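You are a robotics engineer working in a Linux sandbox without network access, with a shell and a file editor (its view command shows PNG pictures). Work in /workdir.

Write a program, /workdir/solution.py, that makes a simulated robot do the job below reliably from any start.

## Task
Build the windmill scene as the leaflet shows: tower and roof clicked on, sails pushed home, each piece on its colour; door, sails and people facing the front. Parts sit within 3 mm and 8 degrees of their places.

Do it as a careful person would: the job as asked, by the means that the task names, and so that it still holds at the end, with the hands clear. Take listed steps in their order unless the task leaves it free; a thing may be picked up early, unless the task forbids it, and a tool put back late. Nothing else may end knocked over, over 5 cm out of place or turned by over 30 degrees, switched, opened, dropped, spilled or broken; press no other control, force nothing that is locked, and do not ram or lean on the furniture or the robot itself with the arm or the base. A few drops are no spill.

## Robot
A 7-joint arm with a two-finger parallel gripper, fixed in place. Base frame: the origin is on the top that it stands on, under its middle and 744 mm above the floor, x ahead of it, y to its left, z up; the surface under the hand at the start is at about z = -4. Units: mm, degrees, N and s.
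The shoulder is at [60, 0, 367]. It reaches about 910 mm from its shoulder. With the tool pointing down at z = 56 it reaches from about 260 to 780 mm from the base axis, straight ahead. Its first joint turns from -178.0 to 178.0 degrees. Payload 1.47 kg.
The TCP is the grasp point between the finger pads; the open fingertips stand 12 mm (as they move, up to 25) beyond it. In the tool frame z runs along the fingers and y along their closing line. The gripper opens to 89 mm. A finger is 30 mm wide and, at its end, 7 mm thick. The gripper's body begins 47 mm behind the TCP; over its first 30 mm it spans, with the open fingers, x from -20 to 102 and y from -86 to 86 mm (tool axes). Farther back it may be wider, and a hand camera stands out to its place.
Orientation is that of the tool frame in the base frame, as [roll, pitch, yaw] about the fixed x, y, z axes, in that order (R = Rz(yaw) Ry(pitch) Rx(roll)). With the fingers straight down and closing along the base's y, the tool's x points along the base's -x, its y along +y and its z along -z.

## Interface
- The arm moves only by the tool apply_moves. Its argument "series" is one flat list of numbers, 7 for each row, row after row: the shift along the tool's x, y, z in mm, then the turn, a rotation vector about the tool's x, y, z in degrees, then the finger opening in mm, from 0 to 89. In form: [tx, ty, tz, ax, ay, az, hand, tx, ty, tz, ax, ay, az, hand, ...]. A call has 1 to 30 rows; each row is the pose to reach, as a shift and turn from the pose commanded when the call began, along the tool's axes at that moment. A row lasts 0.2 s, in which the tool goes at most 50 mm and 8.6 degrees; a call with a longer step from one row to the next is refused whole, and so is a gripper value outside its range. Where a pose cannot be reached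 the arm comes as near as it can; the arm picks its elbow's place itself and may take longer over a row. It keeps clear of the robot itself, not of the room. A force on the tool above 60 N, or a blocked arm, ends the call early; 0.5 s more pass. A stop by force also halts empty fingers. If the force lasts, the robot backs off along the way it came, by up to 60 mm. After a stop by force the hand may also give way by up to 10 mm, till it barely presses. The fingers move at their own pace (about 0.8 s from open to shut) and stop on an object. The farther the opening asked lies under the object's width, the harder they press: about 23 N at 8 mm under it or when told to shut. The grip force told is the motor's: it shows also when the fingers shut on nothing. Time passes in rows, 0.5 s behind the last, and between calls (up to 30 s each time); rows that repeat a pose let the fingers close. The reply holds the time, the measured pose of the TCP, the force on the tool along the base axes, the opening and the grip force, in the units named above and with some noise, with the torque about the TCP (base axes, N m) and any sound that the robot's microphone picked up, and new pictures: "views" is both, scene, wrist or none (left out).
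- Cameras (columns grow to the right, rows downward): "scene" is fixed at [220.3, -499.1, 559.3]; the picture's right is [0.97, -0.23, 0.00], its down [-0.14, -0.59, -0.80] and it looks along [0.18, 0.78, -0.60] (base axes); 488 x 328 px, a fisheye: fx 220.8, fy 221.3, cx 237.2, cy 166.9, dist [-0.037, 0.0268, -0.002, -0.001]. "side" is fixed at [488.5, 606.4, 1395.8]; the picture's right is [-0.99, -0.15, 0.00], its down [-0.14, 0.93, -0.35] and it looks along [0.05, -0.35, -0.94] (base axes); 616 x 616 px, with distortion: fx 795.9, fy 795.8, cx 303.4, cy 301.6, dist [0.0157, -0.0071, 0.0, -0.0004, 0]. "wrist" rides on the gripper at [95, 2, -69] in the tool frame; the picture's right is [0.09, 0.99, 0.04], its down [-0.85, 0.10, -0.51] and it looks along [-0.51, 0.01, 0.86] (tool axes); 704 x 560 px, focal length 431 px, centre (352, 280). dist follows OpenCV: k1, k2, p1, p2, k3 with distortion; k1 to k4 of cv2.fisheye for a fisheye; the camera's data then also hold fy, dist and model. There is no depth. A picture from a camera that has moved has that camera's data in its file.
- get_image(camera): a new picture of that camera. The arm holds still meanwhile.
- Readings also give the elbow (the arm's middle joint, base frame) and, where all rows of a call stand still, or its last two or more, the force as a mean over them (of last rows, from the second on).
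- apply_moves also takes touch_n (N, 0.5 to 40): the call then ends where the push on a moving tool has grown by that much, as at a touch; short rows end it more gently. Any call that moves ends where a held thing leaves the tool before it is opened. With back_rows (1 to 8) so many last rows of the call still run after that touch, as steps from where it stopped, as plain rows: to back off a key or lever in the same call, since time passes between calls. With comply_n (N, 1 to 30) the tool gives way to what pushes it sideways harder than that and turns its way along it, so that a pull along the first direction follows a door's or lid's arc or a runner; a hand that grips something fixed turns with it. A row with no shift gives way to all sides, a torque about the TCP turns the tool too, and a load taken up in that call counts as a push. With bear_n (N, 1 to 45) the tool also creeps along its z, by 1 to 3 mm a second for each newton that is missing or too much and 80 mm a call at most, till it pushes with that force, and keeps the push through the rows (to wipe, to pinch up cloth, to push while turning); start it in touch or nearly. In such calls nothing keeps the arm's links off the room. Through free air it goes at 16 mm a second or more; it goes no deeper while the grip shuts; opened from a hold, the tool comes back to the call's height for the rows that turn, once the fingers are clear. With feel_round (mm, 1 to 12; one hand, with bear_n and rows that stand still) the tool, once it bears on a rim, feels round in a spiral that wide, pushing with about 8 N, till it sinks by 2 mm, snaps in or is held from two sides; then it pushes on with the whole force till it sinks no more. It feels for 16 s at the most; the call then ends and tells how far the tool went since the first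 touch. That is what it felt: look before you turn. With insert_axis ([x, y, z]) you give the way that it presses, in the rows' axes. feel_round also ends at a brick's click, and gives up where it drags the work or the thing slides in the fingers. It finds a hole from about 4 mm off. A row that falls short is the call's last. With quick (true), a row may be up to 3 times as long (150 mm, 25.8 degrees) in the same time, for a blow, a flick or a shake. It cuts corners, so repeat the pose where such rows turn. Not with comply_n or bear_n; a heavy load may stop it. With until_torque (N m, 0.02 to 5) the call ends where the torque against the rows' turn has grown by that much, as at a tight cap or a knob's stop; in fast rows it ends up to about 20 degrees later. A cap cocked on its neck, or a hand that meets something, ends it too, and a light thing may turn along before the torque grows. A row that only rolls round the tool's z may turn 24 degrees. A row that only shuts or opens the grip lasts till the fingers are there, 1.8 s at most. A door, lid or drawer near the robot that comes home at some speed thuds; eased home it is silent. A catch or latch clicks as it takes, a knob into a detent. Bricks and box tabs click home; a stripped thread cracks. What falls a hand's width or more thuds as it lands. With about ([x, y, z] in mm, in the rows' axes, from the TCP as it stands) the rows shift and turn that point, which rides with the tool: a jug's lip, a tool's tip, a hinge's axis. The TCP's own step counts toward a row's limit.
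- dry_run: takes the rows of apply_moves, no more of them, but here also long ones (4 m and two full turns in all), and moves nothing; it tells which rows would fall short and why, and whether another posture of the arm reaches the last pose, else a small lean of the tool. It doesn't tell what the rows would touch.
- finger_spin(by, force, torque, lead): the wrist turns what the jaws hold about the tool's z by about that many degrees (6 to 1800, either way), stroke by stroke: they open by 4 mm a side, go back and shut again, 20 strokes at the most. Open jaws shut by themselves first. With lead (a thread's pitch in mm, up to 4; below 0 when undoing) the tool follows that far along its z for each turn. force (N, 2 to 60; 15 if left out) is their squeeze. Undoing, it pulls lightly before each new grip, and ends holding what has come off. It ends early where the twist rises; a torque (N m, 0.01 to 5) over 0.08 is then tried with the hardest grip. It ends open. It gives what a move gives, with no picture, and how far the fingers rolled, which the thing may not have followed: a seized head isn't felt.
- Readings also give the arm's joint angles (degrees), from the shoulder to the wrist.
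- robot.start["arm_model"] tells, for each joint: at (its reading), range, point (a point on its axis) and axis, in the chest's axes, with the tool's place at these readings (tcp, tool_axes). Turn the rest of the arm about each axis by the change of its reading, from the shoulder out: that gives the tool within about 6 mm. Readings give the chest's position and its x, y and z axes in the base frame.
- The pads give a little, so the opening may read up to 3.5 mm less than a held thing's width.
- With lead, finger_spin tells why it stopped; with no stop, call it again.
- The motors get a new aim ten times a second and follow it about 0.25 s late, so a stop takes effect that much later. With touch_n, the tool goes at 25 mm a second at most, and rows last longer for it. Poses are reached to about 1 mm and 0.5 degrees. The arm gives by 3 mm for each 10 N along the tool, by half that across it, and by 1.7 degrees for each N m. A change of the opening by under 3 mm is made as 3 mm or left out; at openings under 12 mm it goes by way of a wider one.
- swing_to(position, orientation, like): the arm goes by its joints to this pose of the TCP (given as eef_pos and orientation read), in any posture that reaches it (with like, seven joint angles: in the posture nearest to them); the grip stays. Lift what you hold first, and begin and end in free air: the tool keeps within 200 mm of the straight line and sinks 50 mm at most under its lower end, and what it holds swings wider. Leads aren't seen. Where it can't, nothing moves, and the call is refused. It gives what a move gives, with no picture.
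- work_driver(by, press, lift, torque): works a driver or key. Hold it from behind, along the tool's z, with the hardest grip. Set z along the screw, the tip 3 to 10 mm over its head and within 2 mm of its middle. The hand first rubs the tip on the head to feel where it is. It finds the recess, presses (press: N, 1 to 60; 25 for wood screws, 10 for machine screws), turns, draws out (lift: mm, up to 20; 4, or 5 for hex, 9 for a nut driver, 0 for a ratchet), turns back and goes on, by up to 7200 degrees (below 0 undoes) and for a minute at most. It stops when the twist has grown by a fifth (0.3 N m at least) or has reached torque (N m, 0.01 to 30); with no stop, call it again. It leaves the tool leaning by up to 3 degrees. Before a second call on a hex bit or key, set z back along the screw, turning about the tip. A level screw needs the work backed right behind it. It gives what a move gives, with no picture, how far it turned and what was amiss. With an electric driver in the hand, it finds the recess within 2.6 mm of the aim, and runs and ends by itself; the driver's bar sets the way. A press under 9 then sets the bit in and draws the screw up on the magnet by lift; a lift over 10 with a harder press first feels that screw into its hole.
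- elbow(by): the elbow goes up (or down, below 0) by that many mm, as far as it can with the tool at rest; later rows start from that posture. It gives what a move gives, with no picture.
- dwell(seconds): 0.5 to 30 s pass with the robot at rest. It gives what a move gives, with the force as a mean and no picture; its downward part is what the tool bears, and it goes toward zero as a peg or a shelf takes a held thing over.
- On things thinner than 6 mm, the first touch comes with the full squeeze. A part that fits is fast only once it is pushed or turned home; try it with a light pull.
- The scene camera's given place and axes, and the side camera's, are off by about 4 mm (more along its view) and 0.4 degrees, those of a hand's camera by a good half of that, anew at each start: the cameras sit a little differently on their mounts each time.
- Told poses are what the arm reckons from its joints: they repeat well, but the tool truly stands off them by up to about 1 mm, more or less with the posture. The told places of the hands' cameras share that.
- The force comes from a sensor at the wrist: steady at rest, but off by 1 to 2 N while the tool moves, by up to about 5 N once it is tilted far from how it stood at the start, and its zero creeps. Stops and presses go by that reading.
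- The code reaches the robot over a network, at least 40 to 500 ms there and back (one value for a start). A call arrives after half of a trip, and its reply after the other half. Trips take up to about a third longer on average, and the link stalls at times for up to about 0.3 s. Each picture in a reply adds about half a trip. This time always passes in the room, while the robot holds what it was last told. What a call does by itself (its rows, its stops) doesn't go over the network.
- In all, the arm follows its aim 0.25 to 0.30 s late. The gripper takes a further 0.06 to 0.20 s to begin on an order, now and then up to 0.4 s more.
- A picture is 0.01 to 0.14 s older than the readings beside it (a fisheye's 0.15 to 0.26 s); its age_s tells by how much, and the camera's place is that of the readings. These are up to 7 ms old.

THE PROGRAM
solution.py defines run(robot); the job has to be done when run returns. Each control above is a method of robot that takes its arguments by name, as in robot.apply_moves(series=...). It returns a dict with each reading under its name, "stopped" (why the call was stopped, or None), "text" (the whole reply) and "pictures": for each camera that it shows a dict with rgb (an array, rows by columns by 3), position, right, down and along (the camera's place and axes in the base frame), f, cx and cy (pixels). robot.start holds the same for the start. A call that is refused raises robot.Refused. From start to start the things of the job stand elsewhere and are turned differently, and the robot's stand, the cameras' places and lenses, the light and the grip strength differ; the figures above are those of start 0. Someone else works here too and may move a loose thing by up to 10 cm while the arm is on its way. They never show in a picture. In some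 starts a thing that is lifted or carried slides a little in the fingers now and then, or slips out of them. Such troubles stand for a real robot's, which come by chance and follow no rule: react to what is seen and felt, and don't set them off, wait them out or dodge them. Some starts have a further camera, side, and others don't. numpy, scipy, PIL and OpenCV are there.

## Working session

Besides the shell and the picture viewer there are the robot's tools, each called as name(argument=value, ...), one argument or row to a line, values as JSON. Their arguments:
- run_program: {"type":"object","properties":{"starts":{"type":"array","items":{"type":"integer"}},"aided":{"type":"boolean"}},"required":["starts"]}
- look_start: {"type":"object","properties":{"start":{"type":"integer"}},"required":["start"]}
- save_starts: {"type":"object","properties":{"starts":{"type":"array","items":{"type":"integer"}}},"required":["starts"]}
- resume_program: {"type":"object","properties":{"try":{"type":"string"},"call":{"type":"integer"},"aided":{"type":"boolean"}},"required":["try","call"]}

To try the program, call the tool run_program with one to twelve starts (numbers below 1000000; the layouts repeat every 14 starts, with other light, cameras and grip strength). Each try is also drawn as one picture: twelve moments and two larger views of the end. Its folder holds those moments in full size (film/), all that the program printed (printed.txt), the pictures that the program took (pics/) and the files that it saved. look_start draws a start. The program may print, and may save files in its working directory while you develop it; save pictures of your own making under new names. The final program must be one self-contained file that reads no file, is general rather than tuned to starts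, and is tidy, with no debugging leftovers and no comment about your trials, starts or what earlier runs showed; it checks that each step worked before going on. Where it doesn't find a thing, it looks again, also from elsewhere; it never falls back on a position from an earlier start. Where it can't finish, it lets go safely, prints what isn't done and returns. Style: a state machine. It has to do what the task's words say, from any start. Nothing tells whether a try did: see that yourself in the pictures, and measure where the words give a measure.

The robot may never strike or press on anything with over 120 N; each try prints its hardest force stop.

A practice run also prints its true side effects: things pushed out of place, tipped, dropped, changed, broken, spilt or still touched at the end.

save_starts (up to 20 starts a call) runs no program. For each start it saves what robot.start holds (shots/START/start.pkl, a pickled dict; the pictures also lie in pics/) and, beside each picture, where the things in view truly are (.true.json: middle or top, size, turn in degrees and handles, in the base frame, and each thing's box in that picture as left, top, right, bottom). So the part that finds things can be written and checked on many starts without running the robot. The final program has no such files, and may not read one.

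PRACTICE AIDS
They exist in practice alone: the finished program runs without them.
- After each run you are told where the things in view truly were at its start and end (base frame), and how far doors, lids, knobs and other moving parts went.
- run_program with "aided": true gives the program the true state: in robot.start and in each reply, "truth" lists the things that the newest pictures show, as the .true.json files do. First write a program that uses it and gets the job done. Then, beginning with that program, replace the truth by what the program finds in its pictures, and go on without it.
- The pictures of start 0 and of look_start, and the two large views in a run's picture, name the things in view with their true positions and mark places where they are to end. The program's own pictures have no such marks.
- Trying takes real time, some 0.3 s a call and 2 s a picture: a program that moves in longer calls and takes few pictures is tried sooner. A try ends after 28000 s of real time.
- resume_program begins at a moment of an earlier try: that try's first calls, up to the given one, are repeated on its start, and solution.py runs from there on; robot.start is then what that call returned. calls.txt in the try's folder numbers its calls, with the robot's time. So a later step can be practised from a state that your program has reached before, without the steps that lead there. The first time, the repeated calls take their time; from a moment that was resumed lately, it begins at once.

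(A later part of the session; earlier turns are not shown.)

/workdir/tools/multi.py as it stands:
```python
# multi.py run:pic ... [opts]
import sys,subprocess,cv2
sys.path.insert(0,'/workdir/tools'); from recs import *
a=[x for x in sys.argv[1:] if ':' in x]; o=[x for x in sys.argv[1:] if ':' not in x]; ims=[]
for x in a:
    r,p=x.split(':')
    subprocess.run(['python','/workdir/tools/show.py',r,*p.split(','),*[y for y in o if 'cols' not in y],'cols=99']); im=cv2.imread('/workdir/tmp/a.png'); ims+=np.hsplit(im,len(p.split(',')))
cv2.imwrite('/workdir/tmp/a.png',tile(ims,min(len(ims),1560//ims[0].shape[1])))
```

```bash
cd /workdir && cat src/30_scene.py
```

```text
# ---------------------------------------------------------------- the scene

NOMINAL_SCALE = 1.72
FOUND, CONFIRMED = 0.43, 0.3    # the least quality of a sighting anywhere, and of one where a thing is expected
STEP = 5
LEAFLET_CELLS, LEAFLET_DEPTH = (360 // STEP, 480 // STEP), 215
PLAN = np.float32(lattice((-300, 1000, STEP), (-800, 1000, STEP), (0, 0, 1)).reshape(261, 361, 3))


class Camera:
    """The wrist camera, and what was learnt about the error of its mount and its colour cast."""

    def __init__(self, start):
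        self.mount = inverse(pose_in(start)) @ camera_pose(start["pictures"]["wrist"])
        self.fix, self.gain, self.cast, self.likeness = np.eye(4), np.ones(3), np.zeros(3), likeness_table()

    def balance(self, views, place):
        """Takes the commonest tint round a place for the table's."""
        colours = []
        for view in views:
            points = carry(inverse(view.pose), PLAN[norm(PLAN - place * [1, 1, 0]) < 400])
            colours.append(cv2.blur(view.rgb, (5, 5)).reshape(-1, 3)[view.index(points[view.shows(points)])])
        colours = np.vstack(colours)
        colours = colours[::1 + len(colours) // 800]
        tint = tone_of(colours)[:, 1:]
        alike = norm(tint[:, None] - tint) < 0.035
        votes = alike.sum(1) * np.exp(-0.5 * (norm(tint - TONES[TABLE, 1:]) / 0.2) ** 2)
        self.gain = COLOURS["table"] / colours[alike[votes.argmax()]].mean(0)

    def learn_cast(self, views, parts):
        """The table's own colour varies, so that the balance leaves all paints off alike.  Large parts tell how far."""
        casts = [np.vstack([view.cast_on(part.shape, part.kind.paints[0], part.pose) for view in views]) for part in parts]
        self.cast = sum(np.median(cast, 0) for cast in casts) / (len(casts) + 0.4)
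        self.likeness = likeness_table(self.cast)


class Part:
    """One part of the kit: where it belongs on its host, and where it was last seen, unless it is in the hand."""

    def __init__(self, name, kind, host=None, seat=None):
        self.name, self.kind, self.host, self.seat = name, kind, host, seat
        self.pose, self.lost, self.tries = None, True, 0
        self.front_seen = self.seated = self.clicked = self.done = False

    @property
    def shape(self):
        """What shows of it: not what is in its seat, nor the axle of sails that rest on it."""
        return self.kind.seated if self.seated or self.kind.spins else self.kind.shape

    @property
    def middle(self):
        return carry(self.pose, self.kind.middle)

    @property
    def points(self):
        return carry(self.pose, self.kind.hull)

    def lose(self):
        self.lost, self.done = True, False

    def set_loose(self, pose):
        self.pose = pose
        self.lost = self.front_seen = self.seated = self.clicked = self.done = False

    def alike(self, pose):
        """All poses in which it looks as in this one."""
        return pose @ turn(Z, np.arange(0, 360, self.kind.period))


def blurred(plan, width):
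    return cv2.GaussianBlur(np.float32(plan), (0, 0), width / STEP)


def opened(plan, cells):
    return cv2.morphologyEx(np.uint8(plan), cv2.MORPH_OPEN, np.ones(cells, np.uint8)) > 0


def best_span(gains, shortest=1, longest=np.inf):
    """The slice of the gains that has the greatest sum."""
    sums = np.r_[0, np.cumsum(gains)]
    first, last = np.indices((len(sums), len(sums)))
    totals = np.where((last - first >= shortest) & (last - first <= longest), sums[last] - sums[first], -np.inf)
    return slice(*np.unravel_index(totals.argmax(), totals.shape))


def tally(views, points, paint):
    """In how many views each point is seen, and in how many it looks like the paint."""
    counts = np.zeros((2, *points.shape[:-1]))
    for view in views:
        counts += view.sample(carry(np.float32(inverse(view.pose)), np.float32(points)), paint)
    return counts


def plan_of(views, points, paint):
    """How like the paint each point looks, on average over the views."""
    seen, like = tally(views, points, paint)
    return like / (seen + 0.3)


def cell_at(points):
    cells = np.clip((points[..., :2] - PLAN[0, 0, :2]) / STEP + 0.5, 0, np.subtract(PLAN.shape[:2], 1))
    return tuple(np.moveaxis(cells.astype(np.int16), -1, 0))


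def quality_of(sighting):
    return sighting.quality


def showing(views, point):
    return [view for view in views if view.shows(carry(inverse(view.pose), point + 12 * SIGHTS)).any()]


class Scene:
    """What the pictures have told about the table, the hill and the parts."""

    def __init__(self, camera):
        self.camera, self.scale, self.table = camera, NOMINAL_SCALE, 0.0
        self.hill, self.parts = Part("hill", hill_kind(NOMINAL_SCALE)), []
        self.zone = self.open = None
        self.walls = self.clutter = np.zeros((0, 3))

    def known(self, but=None):
        return [part for part in (self.hill, *self.parts) if part.pose is not None and part is not but]

    def neighbours(self, part):
        return [other for other in self.known(part) if other.host and not other.lost]

    def lost(self):
        return {part for part in (self.hill, *self.parts) if part.lost}

    def over_hill(self, points, margin=0):
        if self.hill.pose is None:
            return np.zeros(np.shape(points)[:-1], bool)
        return (abs(carry(inverse(self.hill.pose), points)) < self.hill.kind.hull.max(0) + margin)[..., :2].all(-1)

    def ground(self, points):
        """The height of what a loose thing rests on at these places."""
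        return self.table + HILL_TOP * self.scale * self.over_hill(points)

    def points(self, but=None):
        return np.vstack([STAND, self.walls, self.clutter, *(part.points for part in self.known(but))])

    def obstacles(self, but=None):
        """What is in the way.  Till the table is mapped, all that could stand on it is."""
        return Obstacles(self.points(but), 150 if self.zone is None else self.table)

    def goal(self, part, like=None):
        """Where a part belongs; of the turns that look alike, the one nearest to a given pose."""
        goal = part.host.pose @ part.seat
        if tilt_of(goal) < 45:
            goal = shift(origin(goal)) @ turn(Z, yaw_of(self.hill.pose))
        if like is None:
            return goal
        spin = yaw_of(inverse(goal) @ like)
        return goal @ turn(Z, spin if part.kind.period == ROUND else spin - wrap(spin, part.kind.period))

    def parking_place(self, near):
        """A place on the table with room all round, in easy reach."""
        free = np.uint8(self.open)
        free[cell_at(self.points())] = 0
        room = STEP * cv2.distanceTransform(free, cv2.DIST_L2, 5)
        stretch = abs(norm(PLAN) - 480)
        merit = np.minimum(room, 130) - stretch ** 2 / 500 - norm(PLAN - near) / 15
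        return PLAN[np.unravel_index(np.where(room > 45, merit, -np.inf).argmax(), room.shape)] + self.table * Z

    def move(self, part, pose):
        """Gives a part a new pose, and takes along what is seated in it."""
        for other in self.parts:
            if other.seated and other.host is part:
                self.move(other, pose @ inverse(part.pose) @ other.pose)
        part.pose, part.lost = pose, False

    def watch(self, view):
        """Nothing is in the way, and no loose part is still there, where a new picture shows the bare table."""
        self.carve([view])
        for part in self.known()[1:]:
            seen, bare = tally([view], part.points, TABLE).mean(1)
            if not (part.seated or part.lost) and seen > 0.5 and bare > 0.7 * seen:
                part.lose()

    def unhidden(self, views, part, place):
        """The views of a place, with the other parts that stand before it covered."""
        others = self.neighbours(part)
        if part is self.hill:
            return [view.behind((other.shape, other.pose) for other in others) for view in views]
        return showing([view.behind((other.shape, other.pose) for other in others
                                    if norm(other.middle - origin(view.pose)) < norm(place - origin(view.pose)))
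                        for view in showing(views, place)], place)

    def blobs(self, part, views, height, size):
        """The places on the ground above which a patch of the part's main paints shows, clearest first."""
        ground = PLAN + self.ground(PLAN)[..., None] * Z
        share = np.zeros(PLAN.shape[:2])
        share[self.zone] = sum(plan_of(views, ground[self.zone] + height * Z, paint) for paint in part.kind.paints)
        share[self.over_hill(PLAN, 12) | ~self.open] *= 0.3
        for other in self.neighbours(part):
            share[cell_at(other.points[other.points[:, 2] < 70])] = 0
        contrast = blurred(share, size) - blurred(share, 3 * size)
        peaks = (contrast == cv2.dilate(contrast, np.ones((7, 7)))) & (contrast > max(0.015, 0.15 * contrast.max()))
        return ground[peaks][np.argsort(-contrast[peaks])[:5]]

    def guesses(self, part, views):
        """The poses that look most like a part, anywhere in view."""
        kind, guesses = part.kind, []
        size = 5 if kind.spins else kind.radius / 2
        for rests in kind.rests:
            for place in self.blobs(part, views, carry(rests, kind.middle)[:, 2].min(), size):
                pose, score = climb(part.shape, self.unhidden(views, part, place), shift(place) @ rests, kind.middle,
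                                    [size / 2, size / 2, 2, 2, 2, 8])
                taken = any(norm(other.middle - carry(pose, kind.middle)) < 22 for other in self.neighbours(part))
                if score > 0.25 and not taken:
                    guesses.append((score, pose))
        return [pose for _, pose in sorted(guesses, key=lambda guess: -guess[0])[:4]]

    def search(self, part, views):
        """Looks for a loose part where it was and anywhere in view.  Tells whether it was found."""
        guesses = self.guesses(part, views) + ([] if part.pose is None else [part.pose])
        best = max((self.fit_loose(part, views, guess) for guess in guesses), key=quality_of, default=Sighting(None, 0))
        if best.quality and 60 < tilt_of(best.pose) < 120:
            end_for_end = twisted(best.pose, np.r_[0, 0, 0, 180 * Z], shift(carry(best.pose, part.kind.height / 2 * Z)))
            best = max(best, self.fit_loose(part, views, end_for_end), key=quality_of)
        found = best.quality > FOUND or (best.quality > CONFIRMED and not part.lost
                                         and norm(origin(best.pose) - origin(part.pose)) < 12)
        if found:
            part.set_loose(best.pose)
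        return found

    def fit_loose(self, part, views, pose):
        """Sharpens the pose of a loose part.  One that nearly stands is taken to stand; sails rest anyhow."""
        kind, spread = part.kind, [5, 5, 3, 4, 4, 6]
        middle = carry(pose, kind.middle)
        if tilt_of(pose) < 15 and not kind.spins:
            pose = shift([*middle[:2], self.ground(middle)]) @ turn(Z, yaw_of(pose))
            spread = [5, 5, 0.5 if len(views) > 1 else FIXED, FIXED, FIXED, 4]
        views = self.unhidden(views, part, middle)
        return max((sight(part.shape, views, pose, shift(middle), spread, reaches)
                    for reaches in ((5, 3, 2), (18, 12, 8, 5, 3, 2))), key=quality_of)

    def find_front(self, part, views):
        """Turns a part's pose to where the marks of its front show.  Tells whether they do."""
        turns = np.arange(-180, 180, 4)
        views, poses = self.unhidden(views, part, part.middle), part.pose @ turn(Z, turns)
        evidence = sum((front_evidence(part.kind, view, poses) for view in views), np.zeros(len(poses)))
        best = evidence.argmax()
        if evidence[best] < 0.025:
            return False
        if not part.seated or abs(turns[best]) > 30:
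            part.pose = sight(part.shape, views, poses[best], poses[best], [1, 1, FIXED, FIXED, FIXED, 5]).pose
        return True

    def refit(self, part, views):
        """Measures anew where the hill stands, and the mill up to this part.  Tells whether they are still there."""
        if part.host and not self.refit(part.host, views):
            return False
        pose, quality = sight(part.shape, self.unhidden(views, part, part.middle), upright(part.pose), upright(part.pose),
                              [2, 2, 0.5, FIXED, FIXED, 1], (5, 3, 2) if part.host else (10, 5, 3, 2))
        if quality > CONFIRMED:
            self.move(part, pose)
        return quality > CONFIRMED or part.clicked

    def measure_seated(self, part, views):
        """Finds how a part sits in its seat.  Tells whether it is there."""
        views, mouth = self.unhidden(views, part, part.middle), part.pose @ shift(part.kind.sunk * Z)
        pose, quality = max((sight(part.shape, views, pose, mouth, [1, 1, 1, 1, 1, 4], (8, 5, 3, 2))
                             for pose in spun(part.kind, part.pose)), key=quality_of)
        if quality > CONFIRMED:
            self.move(part, pose)
        return quality > CONFIRMED

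    def sits_well(self, part, mm, degrees):
        error = inverse(self.goal(part, part.pose)) @ part.pose
        offset = carry(error, part.kind.middle) - part.kind.middle - 1.5 * Z * bool(part.kind.press and not part.clicked)
        return norm(offset) < mm and norm(turn_of(error)) < degrees

    def find_hill(self, views):
        """Tries the pattern of the hill's coloured spots at every place and turn; gives the best pose."""
        top = PLAN + (self.table + (HILL_TOP + SPOT_FLOOR) / 2 * self.scale) * Z
        plaster = blurred(plan_of(views, top, PAINT["plaster"]), 20)
        places, turns = PLAN[blurred(plaster, 30) >= 0.5 * plaster.max()], turn(Z, np.arange(0, 360, 4))
        scores = 0
        for at, paint in SPOTS.values():
            spots = np.sqrt(blurred(plan_of(views, top, PAINT[paint]), 7) * plaster)
            scores += spots[cell_at(places + np.float32(rotate(turns, self.scale * np.r_[at, 0]))[:, None])]
        best_turn, best_place = np.unravel_index(scores.argmax(), scores.shape)
        return shift(places[best_place] + self.table * Z) @ turns[best_turn]

    def search_hill(self, views):
        """Looks for the hill where it was and anywhere in view, and follows it if it has clearly moved."""
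        hill, clear = self.hill, self.unhidden(views, self.hill, self.hill.middle)
        pose, quality = max((sight(hill.shape, clear, guess, guess, [9, 9, FIXED, FIXED, FIXED, 5], (16, 8, 4, 2))
                             for guess in (hill.pose, self.find_hill(views))), key=quality_of)
        if quality > FOUND and norm(carry(pose, hill.kind.hull) - hill.points).max() > 4:
            self.move(hill, pose)
        hill.lost = False

    def measure_hill(self, views, reaches):
        """Finds the hill's pose and size together with the error of the camera's mount."""
        views = self.unhidden(views, self.hill, self.hill.middle)
        told = np.array([view.told for view in views])
        pose = upright(self.hill.pose)

        def unpacked(numbers):
            return shift(numbers[:3]) @ pose @ turn(Z, numbers[3]), 1 + numbers[4] / 100, shift(numbers[5:8]) @ turn(numbers[8:])

        def frames_for(numbers):
            hill, stretch, fix = unpacked(numbers)
            return inverse(told @ fix) @ hill @ np.diag([stretch, stretch, stretch, 1])

        fit = fit_outline(self.hill.shape, views, frames_for, [9, 9, 6, 5, 6, 1.5, 1.5, 3, 0.2, 0.2, 0.2], reaches)
        self.hill.pose, stretch, self.camera.fix = unpacked(fit.numbers)
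        self.scale, self.table = self.scale * stretch, self.hill.pose[2, 3]
        self.hill.kind = hill_kind(self.scale)
        return fit.support

    def bareness(self, views, grid):
        """Above zero where a grid lies on the table, below where it lies on something else; zero where it is not seen."""
        ground = grid + self.table * Z
        seen, bare = tally(views, ground, TABLE)
        return np.where(self.over_hill(ground, 15), 0.3, np.minimum((bare - 0.3 * seen) / (seen + 0.01), 0.3))

    def table_frame(self, views):
        """A frame whose x points across the table to its back, and whose y runs along it."""
        bare = blurred(self.bareness(views, PLAN), 7)
        fall = np.stack(np.gradient(bare), -1)
        brink = (norm(fall) > 0.03) & (norm(PLAN) < 900)
        votes = [np.histogram(PLAN[brink] @ way, 800, (0, 800), weights=fall[brink] @ way[:2])[0]
                 for way in heading(np.arange(360))]
        lines = cv2.GaussianBlur(np.array(votes), (25, 1), 4) ** 2
        angles = lines.reshape(4, 90, -1).sum((0, 2)).argmax() + np.array([[0, 180], [90, 270]])
        extents = np.percentile(heading(angles) @ PLAN[bare > 0.25].T, 97, axis=2)
        across = extents.sum(1).argmin()
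        return turn(Z, angles[across, extents[across].argmax()])

    def map_table(self, views):
        """Finds the table top and the leaflet that leans at its back.  The fence is right behind the leaflet."""
        frame, depths, lanes = self.table_frame(views), PLAN[:, 0, 0], PLAN[0, :, 1]
        bare = self.bareness(views, carry(frame, PLAN))
        low, high = lanes[best_span(bare[abs(depths - 250) < 120].sum(0))][[0, -1]]
        bare *= (lanes >= low) & (lanes <= high)
        bands, rows = cv2.blur(bare, (1, 9)), np.flatnonzero(abs(depths - 450) < 130)
        steps = bands[rows - 5] - 2 * bands[rows + 4] - 0.3
        spans = [best_span(step, *LEAFLET_CELLS) for step in steps]
        best = np.argmax([step[span].sum() for step, span in zip(steps, spans)])
        front, foot, (first, last) = depths[best_span(bare.sum(1)).start], depths[rows[best]], lanes[spans[best]][[0, -1]]
        back = foot + LEAFLET_DEPTH
        face = lattice((foot - 8, foot - 8, 1), (first - 10, last + 10, 10), (0, 290, 10))
        beside = lattice((front, back, 30), (-700, 1000, 30), (100, 100, 1))
        beside = beside[(beside[:, 1] < low - 60) | (beside[:, 1] > high + 60)]
        beside[beside[:, 0] > foot, 2] = 290
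        fence = lattice((back, back, 1), (-700, 900, 25), (0, 800, 25))
        self.walls = carry(frame, np.vstack([face + face[:, 2:] / np.sqrt(3) * X, beside, fence])) + self.table * Z
        depth, lane, _ = np.moveaxis(carry(inverse(frame), PLAN), -1, 0)
        self.zone = (depth > front) & (depth < back - 25) & (lane > low) & (lane < high) & (abs(norm(PLAN) - 575) < 450)
        self.open = self.zone & ((depth < foot) | (lane < first) | (lane > last))

    def map_clutter(self, views):
        """Takes whatever else hides the table for something in the way."""
        seen, bare = tally([self.without_kit(view) for view in views], PLAN + self.table * Z, TABLE)
        feet = PLAN[opened(self.open & (seen > 0) & (bare < 0.1), (3, 3))][::2]
        self.clutter = (feet[:, None] + (self.table + np.arange(5, 51, 9))[:, None] * Z).reshape(-1, 3)
        self.carve(views)

    def without_kit(self, view):
        return view.behind((part.shape, part.pose) for part in self.known())

    def carve(self, views):
        """Nothing is in the way where the table shows through."""
        self.clutter = self.clutter[tally(views, self.clutter, TABLE)[1] < 0.3]

    def lay_out_parts(self):
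        """Lists the parts in the leaflet's order, each with its seat, at the size that the hill has."""
        kinds, scale, earlier = part_kinds(self.scale), self.scale, self.parts
        tower = Part("tower", kinds["tower"], self.hill, shift(scale * np.r_[SOCKET, 7]))
        roof = Part("roof", kinds["roof"], tower, shift(scale * 67 * Z))
        sails = Part("sails", kinds["sails"], roof, shift(scale * np.array([0, 6.2, 13.6])) @ turn(X, 90))
        self.parts = [tower, roof, sails] + [Part(name, kinds[name], self.hill, shift(scale * np.r_[at, SPOT_FLOOR]))
                                             for name, (at, _) in SPOTS.items()]
        for part, same in zip(self.parts, earlier):
            part.pose, part.lost = same.pose, same.lost
```

```bash
cd /workdir && cat src/20_view.py src/15_kit.py
```

```text
# ---------------------------------------------------------------- pictures

Matches = namedtuple("Matches", "point pixel normal length merit")
Fit = namedtuple("Fit", "numbers support")
Sighting = namedtuple("Sighting", "pose quality")


def camera_pose(picture):
    pose = shift(picture["position"])
    pose[:3, :3] = Rotation.from_matrix(np.stack([picture[k] for k in ("right", "down", "along")], 1)).as_matrix()
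    return pose


class View:
    """One picture of the wrist camera.  Its methods take points in the camera's frame."""

    def __init__(self, camera, picture, opening):
        self.camera, self.told, self.rgb = camera, camera_pose(picture), picture["rgb"]
        self.focal, self.centre = picture["f"], np.array([picture["cx"], picture["cy"]]) - 0.5
        self.tool = self.told @ inverse(camera.mount)
        self.clear = np.pad(np.ones(np.subtract(self.rgb.shape[:2], 6), np.uint8), 3)
        for box in finger_boxes(opening):
            self.cover(carry(inverse(self.pose) @ self.tool, box_corners(box)))

    @property
    def pose(self):
        return self.told @ self.camera.fix

    def colours(self):
        return cv2.GaussianBlur(np.float32(self.rgb), (0, 0), 0.8) * np.float32(self.camera.gain)

    @cached_property
    def codes(self):
        return colour_code(self.colours())

    def cast_on(self, shape, paint, pose):
        """How far the tone of a thing's paint is off, at each patch in view."""
        points = painted(shape, paint, self, pose).middle
        return tone_of(self.colours().reshape(-1, 3)[self.index(points[self.shows(points)])]) - TONES[paint]

    def tinted(self, shape, paint, pose):
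        """This view with its tint shifted a little, so that a thing looks more like its paint."""
        view, casts = copy(self), self.cast_on(shape, paint, pose) - self.camera.cast
        if len(casts):
            view.codes = colour_code(self.colours(), np.clip(np.median(casts, 0), -0.12, 0.12) * [0, 1, 1])
        return view

    def pixels(self, points):
        return self.centre + self.focal * points[..., :2] / np.maximum(points[..., 2:], 1)

    def cover(self, points):
        """Marks the outline of a convex thing as telling nothing about what is looked for."""
        if points[:, 2].min() > 5:
            cv2.fillConvexPoly(self.clear, cv2.convexHull(np.int32(np.round(self.pixels(points)))), 0)

    def behind(self, things):
        """This view with things, pairs of a shape and its pose, covered."""
        self.codes
        view = copy(self)
        view.clear = self.clear.copy()
        for shape, pose in things:
            for piece in shape.pieces:
                view.cover(carry(inverse(self.pose) @ pose, piece))
        view.clear = cv2.erode(view.clear, np.ones((5, 5), np.uint8))
        return view

    def index(self, points):
        """The numbers of the pixels that show these points; beyond the border, those of the border."""
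        zoom = self.focal / np.maximum(points[..., 2], 1)
        column, row = (np.clip(points[..., i] * zoom + float(self.centre[i] + 0.5), 0, count - 1).astype(np.int32)
                       for i, count in enumerate(self.clear.shape[::-1]))
        return row * self.clear.shape[1] + column

    def shows(self, points):
        return self.clear.take(self.index(points)) > 0

    def sample(self, points, paint):
        """Whether each point is in clear view, and how like the paint it looks."""
        index = self.index(points)
        clear = self.clear.take(index)
        return clear, clear * self.camera.likeness[paint, self.codes.take(index)]

    def match_outline(self, shape, frame, reach):
        """For each outline edge in view, the best fitting change of colour within reach pixels of it."""
        index, left, right = shape.outline_seen(origin(inverse(frame)))
        point, tangent = shape.edges.middle[index], shape.edges.tangent[index]
        pixel = self.pixels(carry(frame, point))
        run = self.pixels(carry(frame, point + tangent / 2)) - self.pixels(carry(frame, point - tangent / 2))
        shown = self.shows(carry(frame, point)) & (norm(run) > 0.1)
        point, left, right, pixel, run = (a[shown] for a in (point, left, right, pixel, run))
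        normal, length = unit(run)[:, ::-1] * [-1, 1], np.minimum(norm(run), 4)
        if not len(point):
            return Matches(point, pixel, normal, length, length)
        steps = np.arange(-reach - 2, reach + 2.1, 0.5)
        line = pixel[:, None] + steps[:, None] * normal[:, None]
        colour = np.mean([cv2.remap(self.rgb, np.float32(line + k * unit(run)[:, None]), None, cv2.INTER_LINEAR)
                          for k in (-1, 0, 1)], 0, np.float32) * np.float32(self.camera.gain)
        change = colour[:, 5:-1] - colour[:, 1:-5]
        shade = unit(colour[:, 3:-3] + 4)
        slope = norm(2 * change - 1.55 * shade * dot(change, shade)[..., None])
        before, here, after = slope[:, :-2], slope[:, 1:-1], slope[:, 2:]
        contrast = here / (colour[:, 4:-4].mean(2) + 25)
        code, likeness, agreement = colour_code(colour), self.camera.likeness, 0
        for paint, own, other in ((left, code[:, :-8], code[:, 8:]), (right, code[:, 8:], code[:, :-8])):
            agreement = agreement + likeness[paint[:, None], own] * (1 - 0.8 * likeness[paint[:, None], other])
        agreement /= ((left >= 0).astype(int) + (right >= 0))[:, None]
        merit = (here >= before) * (here > after) * contrast ** 2 / (contrast ** 2 + 0.12 ** 2) * np.sqrt(0.02 + agreement)
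        row, best = np.arange(len(point)), (merit * np.exp(-0.5 * (steps[4:-4] / reach) ** 2)).argmax(1)
        before, here, after = before[row, best], here[row, best], after[row, best]
        fine = np.clip(0.25 * (after - before) / np.maximum(2 * here - before - after, 1e-6), -0.25, 0.25)
        return Matches(point, pixel + (steps[4:-4][best] + fine)[:, None] * normal, normal, length, merit[row, best])


def fit_outline(shape, views, frames_for, spread, reaches):
    """Finds the numbers for which frames_for(numbers), the shape's frames in the cameras, suit the pictures.

    The numbers are expected within their spread of zero, but clear pictures overrule that.
    """
    spread = np.asarray(spread, float)
    numbers = np.zeros(len(spread))
    for reach in reaches:
        frames = frames_for(numbers)
        slopes = np.array([(frames_for(numbers + step) - frames) / 1e-4 for step in 1e-4 * np.eye(len(spread))])
        matches = [view.match_outline(shape, frame, reach) for view, frame in zip(views, frames)]
        rows, misses = [], []
        for view, frame, slope, match in zip(views, frames, slopes.swapaxes(0, 1), matches):
            local = carry(frame, match.point)
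            pull = np.c_[match.normal, -dot(match.normal, local[:, :2]) / local[:, 2]] * view.focal / local[:, 2:]
            rows.append(dot(carry(slope, match.point), pull).T)
            misses.append(dot(match.pixel - view.pixels(local), match.normal))
        rows, misses, match = np.vstack(rows), np.concatenate(misses), joined(matches)
        step = 0 * numbers
        for tolerance in np.maximum(reach / np.arange(2, 8), 0.5):
            trust = match.length * match.merit / (1 + ((misses - rows @ step) / tolerance) ** 2)
            prior = 4 / (spread ** 2 + (numbers + step) ** 2 / 4)
            information = (rows.T * trust) @ rows + np.diag(prior)
            step = np.linalg.solve(information, (rows.T * trust) @ misses - prior * numbers)
        numbers = numbers + step
    support = match.length * match.merit @ np.exp(-0.5 * (misses - rows @ step) ** 2) / (match.length.sum() + 20)
    return Fit(numbers, support)


SPOKES = np.float32(heading(np.arange(0, 360, 30))[:, :2])


def resemblance(shape, views, poses, least_seen=0.7):
    """How well the pictures agree with each pose, from 0 to 1: the right paints within the outline, and not round it."""
    total, weight = np.zeros((2, len(poses)))
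    for view in views:
        frames = np.float32(inverse(view.pose) @ poses)
        sight = (np.einsum("ni,nij->nj", origin(frames), frames[:, :3, :3]) @ SIGHTS.T).argmin(1)
        places, paints = (table[sight] for table in shape.samples)
        points = carry(frames, places)
        clear, like = view.sample(points, paints)
        rim = np.arange(len(poses))[:, None], (SPOKES @ view.pixels(points).swapaxes(1, 2)).argmax(2)
        spill = view.sample(points[rim] + np.pad(7 * SPOKES, ((0, 0), (0, 1))), paints[rim])
        total += like.mean(1) * (1 - 0.8 * spill[1].sum(1) / (spill[0].sum(1) + 1))
        weight += clear.mean(1)
    return total / np.maximum(weight, least_seen)


def sight(shape, views, pose, pivot, spread, reaches=(5, 3, 2)):
    """The pose near this one that suits the pictures best, and how well they bear out its outline and paints."""
    if not views:
        return Sighting(pose, 0)
    cameras = inverse(np.array([view.pose for view in views]))
    fit = fit_outline(shape, views, lambda twist: cameras @ twisted(pose, twist, pivot), spread, reaches)
    pose = twisted(pose, fit.numbers, pivot)
    return Sighting(pose, np.sqrt(fit.support * resemblance(shape, views, pose[None], 0.3)[0]))


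def climb(shape, views, poses, middle, jitter):
    """Improves the best of some poses by ever smaller random steps.  Gives the best found, and its resemblance."""
    random, scores = np.random.default_rng(0), resemblance(shape, views, poses)
    for count, size in ((8, 1), (8, 0.8), (5, 0.6), (3, 0.45), (2, 0.3), (1, 0.2)):
        best = np.resize(poses[np.argsort(-scores)[:count]], (120 // count, count, 4, 4))
        twists = size * np.multiply(jitter, random.normal(size=best.shape[:2] + (6,)))
        twists[0] = 0
        tried = twisted(best, twists, shift(carry(best, middle)))
        scores = resemblance(shape, views, tried.reshape(-1, 4, 4)).reshape(-1, count)
        poses, scores = tried[scores.argmax(0), np.arange(count)], scores.max(0)
    return poses[0], scores[0]


def spun(kind, pose):
    """The pose; for the sails, which spin easily, also others that are turned about their axis."""
    return pose @ turn(Z, np.arange(-42, 43, 6) if kind.spins else [0])


def painted(shape, paints, view, pose):
    """The patches of some paints that a view sees, placed in its camera's frame; their areas are shares of them all."""
    patches, frame = pick(shape.patches, np.isin(shape.patches.paint, paints)), inverse(view.pose) @ pose
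    seen = shape.patches_seen(origin(inverse(frame)), patches)
    return seen._replace(middle=carry(frame, seen.middle), area=seen.area / patches.area.sum())


def front_evidence(kind, view, poses):
    """For each pose, how far a picture shows the marks of the front just where they would be."""
    back, *marks = kind.marks
    if kind.press:
        view = view.tinted(kind.shape, back, poses[0])
    evidence = np.zeros(len(poses))
    for row, pose in enumerate(poses):
        seen = painted(kind.shape, marks, view, pose)
        clear, like = view.sample(seen.middle, seen.paint)
        evidence[row] = seen.area @ (like * like / (like + view.sample(seen.middle, back)[1] + 0.05) - 0.35 * clear)
    return np.maximum(evidence, 0.3 * evidence)

# ---------------------------------------------------------------- the kit

HILL_TOP, SPOT_FLOOR, SOCKET_FLOOR = 14, 9.9, 6
SOCKET = (-36.5, 20.5)
SPOTS = {
    "left cypress": ((-80.9, 29.3), "green spot"), "right cypress": ((80.9, 29.3), "green spot"),
    "drummer": ((45.7, 29.3), "red"), "shepherd": ((10.5, 29.3), "brown"),
    "sack": ((-80.9, -29.3), "yellow"), "well": ((65.6, -1.1), "slate"),
    "water carrier": ((80.9, -29.3), "blue"), "lavender seller": ((45.7, -29.3), "purple"),
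    "miller": ((10.5, -29.3), "white"),
}
BASE = ((0, 0), (7.5, 0), (8, 0.6), (8, 4.5), (7.4, 5))


def hill_skins():
    long, wide, corner = 90.7, 38.6, 9.3
    rim = [[x, y, 90 * i + a] for i, (x, y) in enumerate([(long, wide), (-long, wide), (-long, -wide), (long, -wide)])
           for a in range(0, 91, 15)] + [[long, wide, 360]]
    rim = resampled(np.multiply(rim, [1, 1, 0.1]), 2.5)[0]
    flank = np.array([(0, 0), (0, 3), (0, 6), (0, 9), (0, 13.8), (-0.2, HILL_TOP)])
    grid = (rim * [1, 1, 0])[:, None] + heading(10 * rim[:, 2])[:, None] * (corner + flank[:, :1]) + Z * flank[:, 1:]
    skins = [skin(grid, ["plaster"], True)]
    top, edges = sheet("plaster", (-95, -44, HILL_TOP), 190 * X, 88 * Y, step=0.8)
    hollows = [(SOCKET, "hollow", 13.6, SOCKET_FLOOR)] + [(at, paint, 8.4, SPOT_FLOOR) for at, paint in SPOTS.values()]
    for at, paint, radius, floor in hollows:
        top = pick(top, norm(top.middle[:, :2] - at) > radius + 0.7)
        skins.append(lathe("plaster", (radius + 1, HILL_TOP), (radius, HILL_TOP), (radius, floor),
                           paint, (0, floor), at=(*at, 0)))
    return skins + [(top, pick(edges, slice(0)))]


def tower_skins():
    return [lathe("stone", (0, 0), (12.5, 0), (12.9, 0.8), (12.9, 7), (17, 7), (15.5, 73), (10.7, 73),
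                  "hollow", (10.5, 65), (0, 65)),
            lathe("door", (17.2, 7.6), (16.8, 29.1), arc=20.8),
            lathe("black", (16.3, 45.7), (16.1, 54.8), arc=12.7)]


def roof_skins():
    return [lathe("timber", (0, 0), (9.6, 0), (10, 0.8), (10, 6), (15.7, 6.2), (15.8, 20.8),
                  "tile", (17.6, 21.1), (17.6, 21.5), (0.8, 40.6), (0, 41)),
            lathe("brass", (5, 0), (3.8, 0), "timber", (0, 0), at=(0, -15.9, 13.6), axis=-Y, step=0.8)]


def sails_skins():
    skins = [lathe("axle", (0, 0), (2.7, 0), (2.7, 22), "knob", (4.7, 22.1), (4.6, 26), (5.7, 26.3), (5.6, 39.5),
                   (2.6, 42), (0, 42))]
    for angle in range(45, 360, 90):
        out, side = heading(angle), heading(angle + 90)
        skins += [plank("spar", 5 * out - 1.1 * side + 27 * Z, 2.2 * side, 2.8 * Z, 42.7 * out),
                  plank("cloth", 15 * out + 1.2 * side + 27.9 * Z, 11.7 * side, 0.9 * Z, 32.9 * out)]
    return skins


def cypress_skins():
    return [lathe("green spot", *BASE, (2.4, 5), (2.4, 8),
                  "green", (4, 8), (7.2, 13.8), (7.8, 27.8), (6.8, 43.4), (3.5, 57.1), (0.6, 65.3), (0, 65.6))]


def sack_skins():
    return [lathe("yellow", *BASE, "sacking", (7.5, 8), (7.5, 17.4), (3, 22.6), (4.7, 26.8), (0, 27))]


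def well_skins():
    return [lathe("slate", *BASE[:3], (7.8, 17.1), (7.3, 17.4), (5.8, 17.5), (5.7, 15.9), "water", (0, 15.5))]


def figure_skins(coat, legs, hat, brim, *load):
    """A clay figure: a man, or without legs a woman, with a load in the hands."""
    skins = [lathe(coat, *BASE, (0, 5))]
    if legs:
        skins += [lathe(legs, (2.6, 5), (2.4, 15.4), at=(side * 3.1, 0, 0)) for side in (-1, 1)]
        skins += [lathe(coat, (0, 15.4), (6.7, 15.6), (6.2, 22), (6.1, 30.3), (3.2, 33.7))]
    else:
        skins += [lathe(coat, (6.9, 5), (6.8, 16), (5.5, 22), (5.7, 30.3), (3.2, 33.7)),
                  lathe("linen", (7.2, 8.4), (7.1, 16), (6.3, 20.5), arc=43)]
    skins += [lathe("skin", (2.7, 33.4), (3.5, 35), (3.8, 38),
                    hat, (brim, 37.9), (brim, 38.7), (3.5, 38.8), (2.9, 42), (0, 42))]
    for side in (-1, 1):
        elbow, hand = (side * 5.9, -2.8, 24), (side * 3.4, -6.2, 23.3)
        skins += [rod(coat, (side * 5.3, 0, 29.5), elbow, 1.8), rod(coat, elbow, hand, 1.6),
                  lathe("skin", (0, -1.8), (1.6, -0.8), (1.6, 0.8), (0, 1.8), at=hand)]
    return skins + [lathe(*load, at=(0, -7.3, 0))]


FIGURES = {
    "drummer": ("red", "linen", "black", 5.5, "blue", (0, 15), (3, 16.2), (3.1, 21.5), "linen", (3.6, 22), (0, 22)),
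    "shepherd": ("brown", "slate", "felt", 5.9, "wool", (0, 18), (1.9, 19), (3.3, 22), (2.3, 24.5), (0, 25.4)),
    "water carrier": ("blue", None, "white", 4.1,
                      "jug", (0, 17), (1.7, 17.4), (3.1, 20.8), (1.4, 24.5), (1.9, 26.2), (0, 26.5)),
    "lavender seller": ("purple", None, "straw", 6.4,
                        "bread", (0, 16.5), (2.3, 18), (2.9, 22), "lilac", (3.2, 23.5), (3, 25.5), (0, 26.5)),
    "miller": ("white", "grey", "white", 3.9, "bread", (0, 17), (1.7, 18), (3, 21), (1.8, 25.5), (0, 26.6)),
}


SPIN_STEP = ROUND = 15
SPINS = np.arange(0, 360, SPIN_STEP)


class Kind:
    """A sort of part.  It is described in kit units and keeps its measures in mm.

    paints, middle: its main paints, and the height at which they are looked for
    tilts: the ways it can rest
    period: the turn about its axis after which it looks the same
    sunk: how deep it goes into its seat
    width: how thick it is between the fingers
    holds: how far down the fingertips may reach, and how far they may then be turned from its sides; best first
    marks: the paint of its back, then the paints that only its front has
    press: for a part that has to be pressed home, the height at which the fingertips bear on it, and their opening
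    slack: how far it may shift and turn in the fingers: across the pads, between them and along its axis
    """

    def __init__(self, scale, skins, paints, middle, tilts=(0,), period=360, sunk=0, width=0, holds=(), marks=(),
                 press=(), slack=(FIXED, 1, 2, FIXED, 2, 2)):
        self.shape, self.seated = Shape(skins, scale), Shape(skins, scale, sunk) if sunk else None
        self.paints, self.marks = ([PAINT[name] for name in names] for names in (paints, marks))
        self.middle, self.sunk, self.width = scale * middle * Z, scale * sunk, scale * width
        self.holds = [(scale * height, leeway) for height, leeway in holds]
        self.press = [scale * length for length in press]
        self.period, self.spins, self.slack, self.hull = period, period == 90, slack, self.shape.hull
        self.height, self.radius = self.hull[:, 2].max(), norm(self.hull[:, :2]).max()
        self.rests = [self.resting(tilt) for tilt in tilts]

    def resting(self, tilt):
        """The poses in which it rests at this tilt, with its middle over the origin."""
        step = 15 if self.spins or not tilt else 45
        yaw, roll = lattice((0, 345 if tilt else 0, 15), (0, max(self.period - step, 0), step)).T
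        poses = turn(Z, yaw) @ turn(Y, tilt) @ turn(Z, roll) @ shift(-self.middle)
        return shift(-carry(poses, self.hull)[..., 2].min(1)[:, None] * Z) @ poses

    @cached_property
    def boxes(self):
        """Boxes round its slices."""
        slices = np.round(self.hull[:, 2] / 12)
        return [(*np.ravel([piece.min(0), piece.max(0)], "F"), 1)
                for piece in (self.hull[slices == level] for level in np.unique(slices))]


def hill_kind(scale):
    return Kind(scale, hill_skins(), ["plaster"], HILL_TOP)


def part_kinds(scale):
    small = {"sunk": HILL_TOP - SPOT_FLOOR, "width": 15.6}
    cypress = Kind(scale, cypress_skins(), ["green"], 30, [0, 90], ROUND, holds=[(22, 90), (28, 90), (36, 90)], **small)
    kinds = {
        "tower": Kind(scale, tower_skins(), ["stone"], 38, [0, 91], sunk=6.9, width=33, holds=[(38, 90), (48, 90)],
                      marks=["stone", "door"], press=(73, 22)),
        "roof": Kind(scale, roof_skins(), ["tile"], 25, [0, 46, 83, 131], sunk=6, width=35, holds=[(11, 90), (16, 90)],
                     marks=["timber", "brass"], press=(41, 0)),
        "sails": Kind(scale, sails_skins(), ["knob"], 35, [0, 36, 160], 90, sunk=22, width=11.4,
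                      holds=[(32, 90), (34, 90)], slack=(0.2, 0.5, 0.2, FIXED, 0.1, 2)),
        "left cypress": cypress, "right cypress": cypress,
        "sack": Kind(scale, sack_skins(), ["sacking"], 13, [0, 92], ROUND, holds=[(9, 90), (13, 90)], **small),
        "well": Kind(scale, well_skins(), ["slate", "water"], 9, [0, 90], ROUND, holds=[(9, 90), (12, 90)], **small),
    }
    for name, looks in FIGURES.items():
        coat, legs, _, _, load = looks[:5]
        kinds[name] = Kind(scale, figure_skins(*looks), [coat], 22, [0, 93], holds=[(20, 15), (27, 90)],
                           marks=[coat, load] if legs else [coat, load, "linen"], **small)
    return kinds
```

```bash
cd /workdir && cat src/00_head.py | sed -n 1,60p && cat tools/sec.sh && ls runs | tail -30 && cd tools && python multi.py 84:59 61:65 71:61 72:46 size=510
```

```text
"""Builds the windmill scene of the leaflet, seeing with the wrist camera alone.

Lengths are in mm, except those of the kit's parts: these are in kit units (the
hill is 200 long) and the size of a unit is measured on the hill.  A pose is a
4 x 4 matrix.  A part's frame has its origin in the middle of its foot, z along
its axis and its front toward -y.
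"""
from collections import Counter, namedtuple
from copy import copy
from enum import Enum, auto
from functools import cached_property
from itertools import product

import cv2
import numpy as np
from scipy.sparse.csgraph import dijkstra
from scipy.spatial.transform import Rotation

X, Y, Z = np.eye(3)
FIXED = 1e-4            # the spread of a number that a fit has to leave alone


# ---------------------------------------------------------------- geometry

def unit(v):
    v = np.asarray(v, float)
    return v / np.maximum(np.linalg.norm(v, axis=-1, keepdims=True), 1e-12)


def norm(v):
    return np.linalg.norm(v, axis=-1)


def dot(a, b):
    return (a * b).sum(-1)


def shift(offset):
    """The pose, or poses, of a pure translation."""
    offset = np.asarray(offset, float)
    pose = np.tile(np.eye(4), offset.shape[:-1] + (1, 1))
    pose[..., :3, 3] = offset
    return pose


def turn(axis, degrees=1.0):
    """The pose, or poses, of a rotation by the rotation vector axis * degrees."""
    vector = np.asarray(axis, float) * np.asarray(degrees, float)[..., None]
    pose = np.tile(np.eye(4), vector.shape[:-1] + (1, 1))
    matrix = Rotation.from_rotvec(vector.reshape(-1, 3), degrees=True).as_matrix()
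    pose[..., :3, :3] = matrix.reshape(vector.shape[:-1] + (3, 3))
    return pose


def inverse(pose):
    return np.linalg.inv(pose)


def origin(pose):
    return pose[..., :3, 3]
#!/bin/bash
# sec.sh start 'regex of state header' [exclude]
d=$(ls -d /workdir/runs/*_start$1 2>/dev/null | tail -1); [ -d /workdir/runs/$1 ] && d=/workdir/runs/$1
awk -v p="$2" '/^== /{on=($0~p)} on' $d/log.txt | grep -v -E "^  pic|posture${3:+|$3}" | sed 's/apply_moves //; s/  */ /g' | cut -c1-${W:-230}
018_start52
018_start53
018_start54
018_start55
018_start56
018_start57
019_start58
019_start59
019_start60
019_start61
019_start62
019_start63
019_start64
019_start65
020_start66
020_start67
020_start68
020_start69
020_start70
020_start71
020_start72
020_start79
021_start73
021_start74
021_start75
021_start76
021_start77
021_start78
021_start83
021_start84
```

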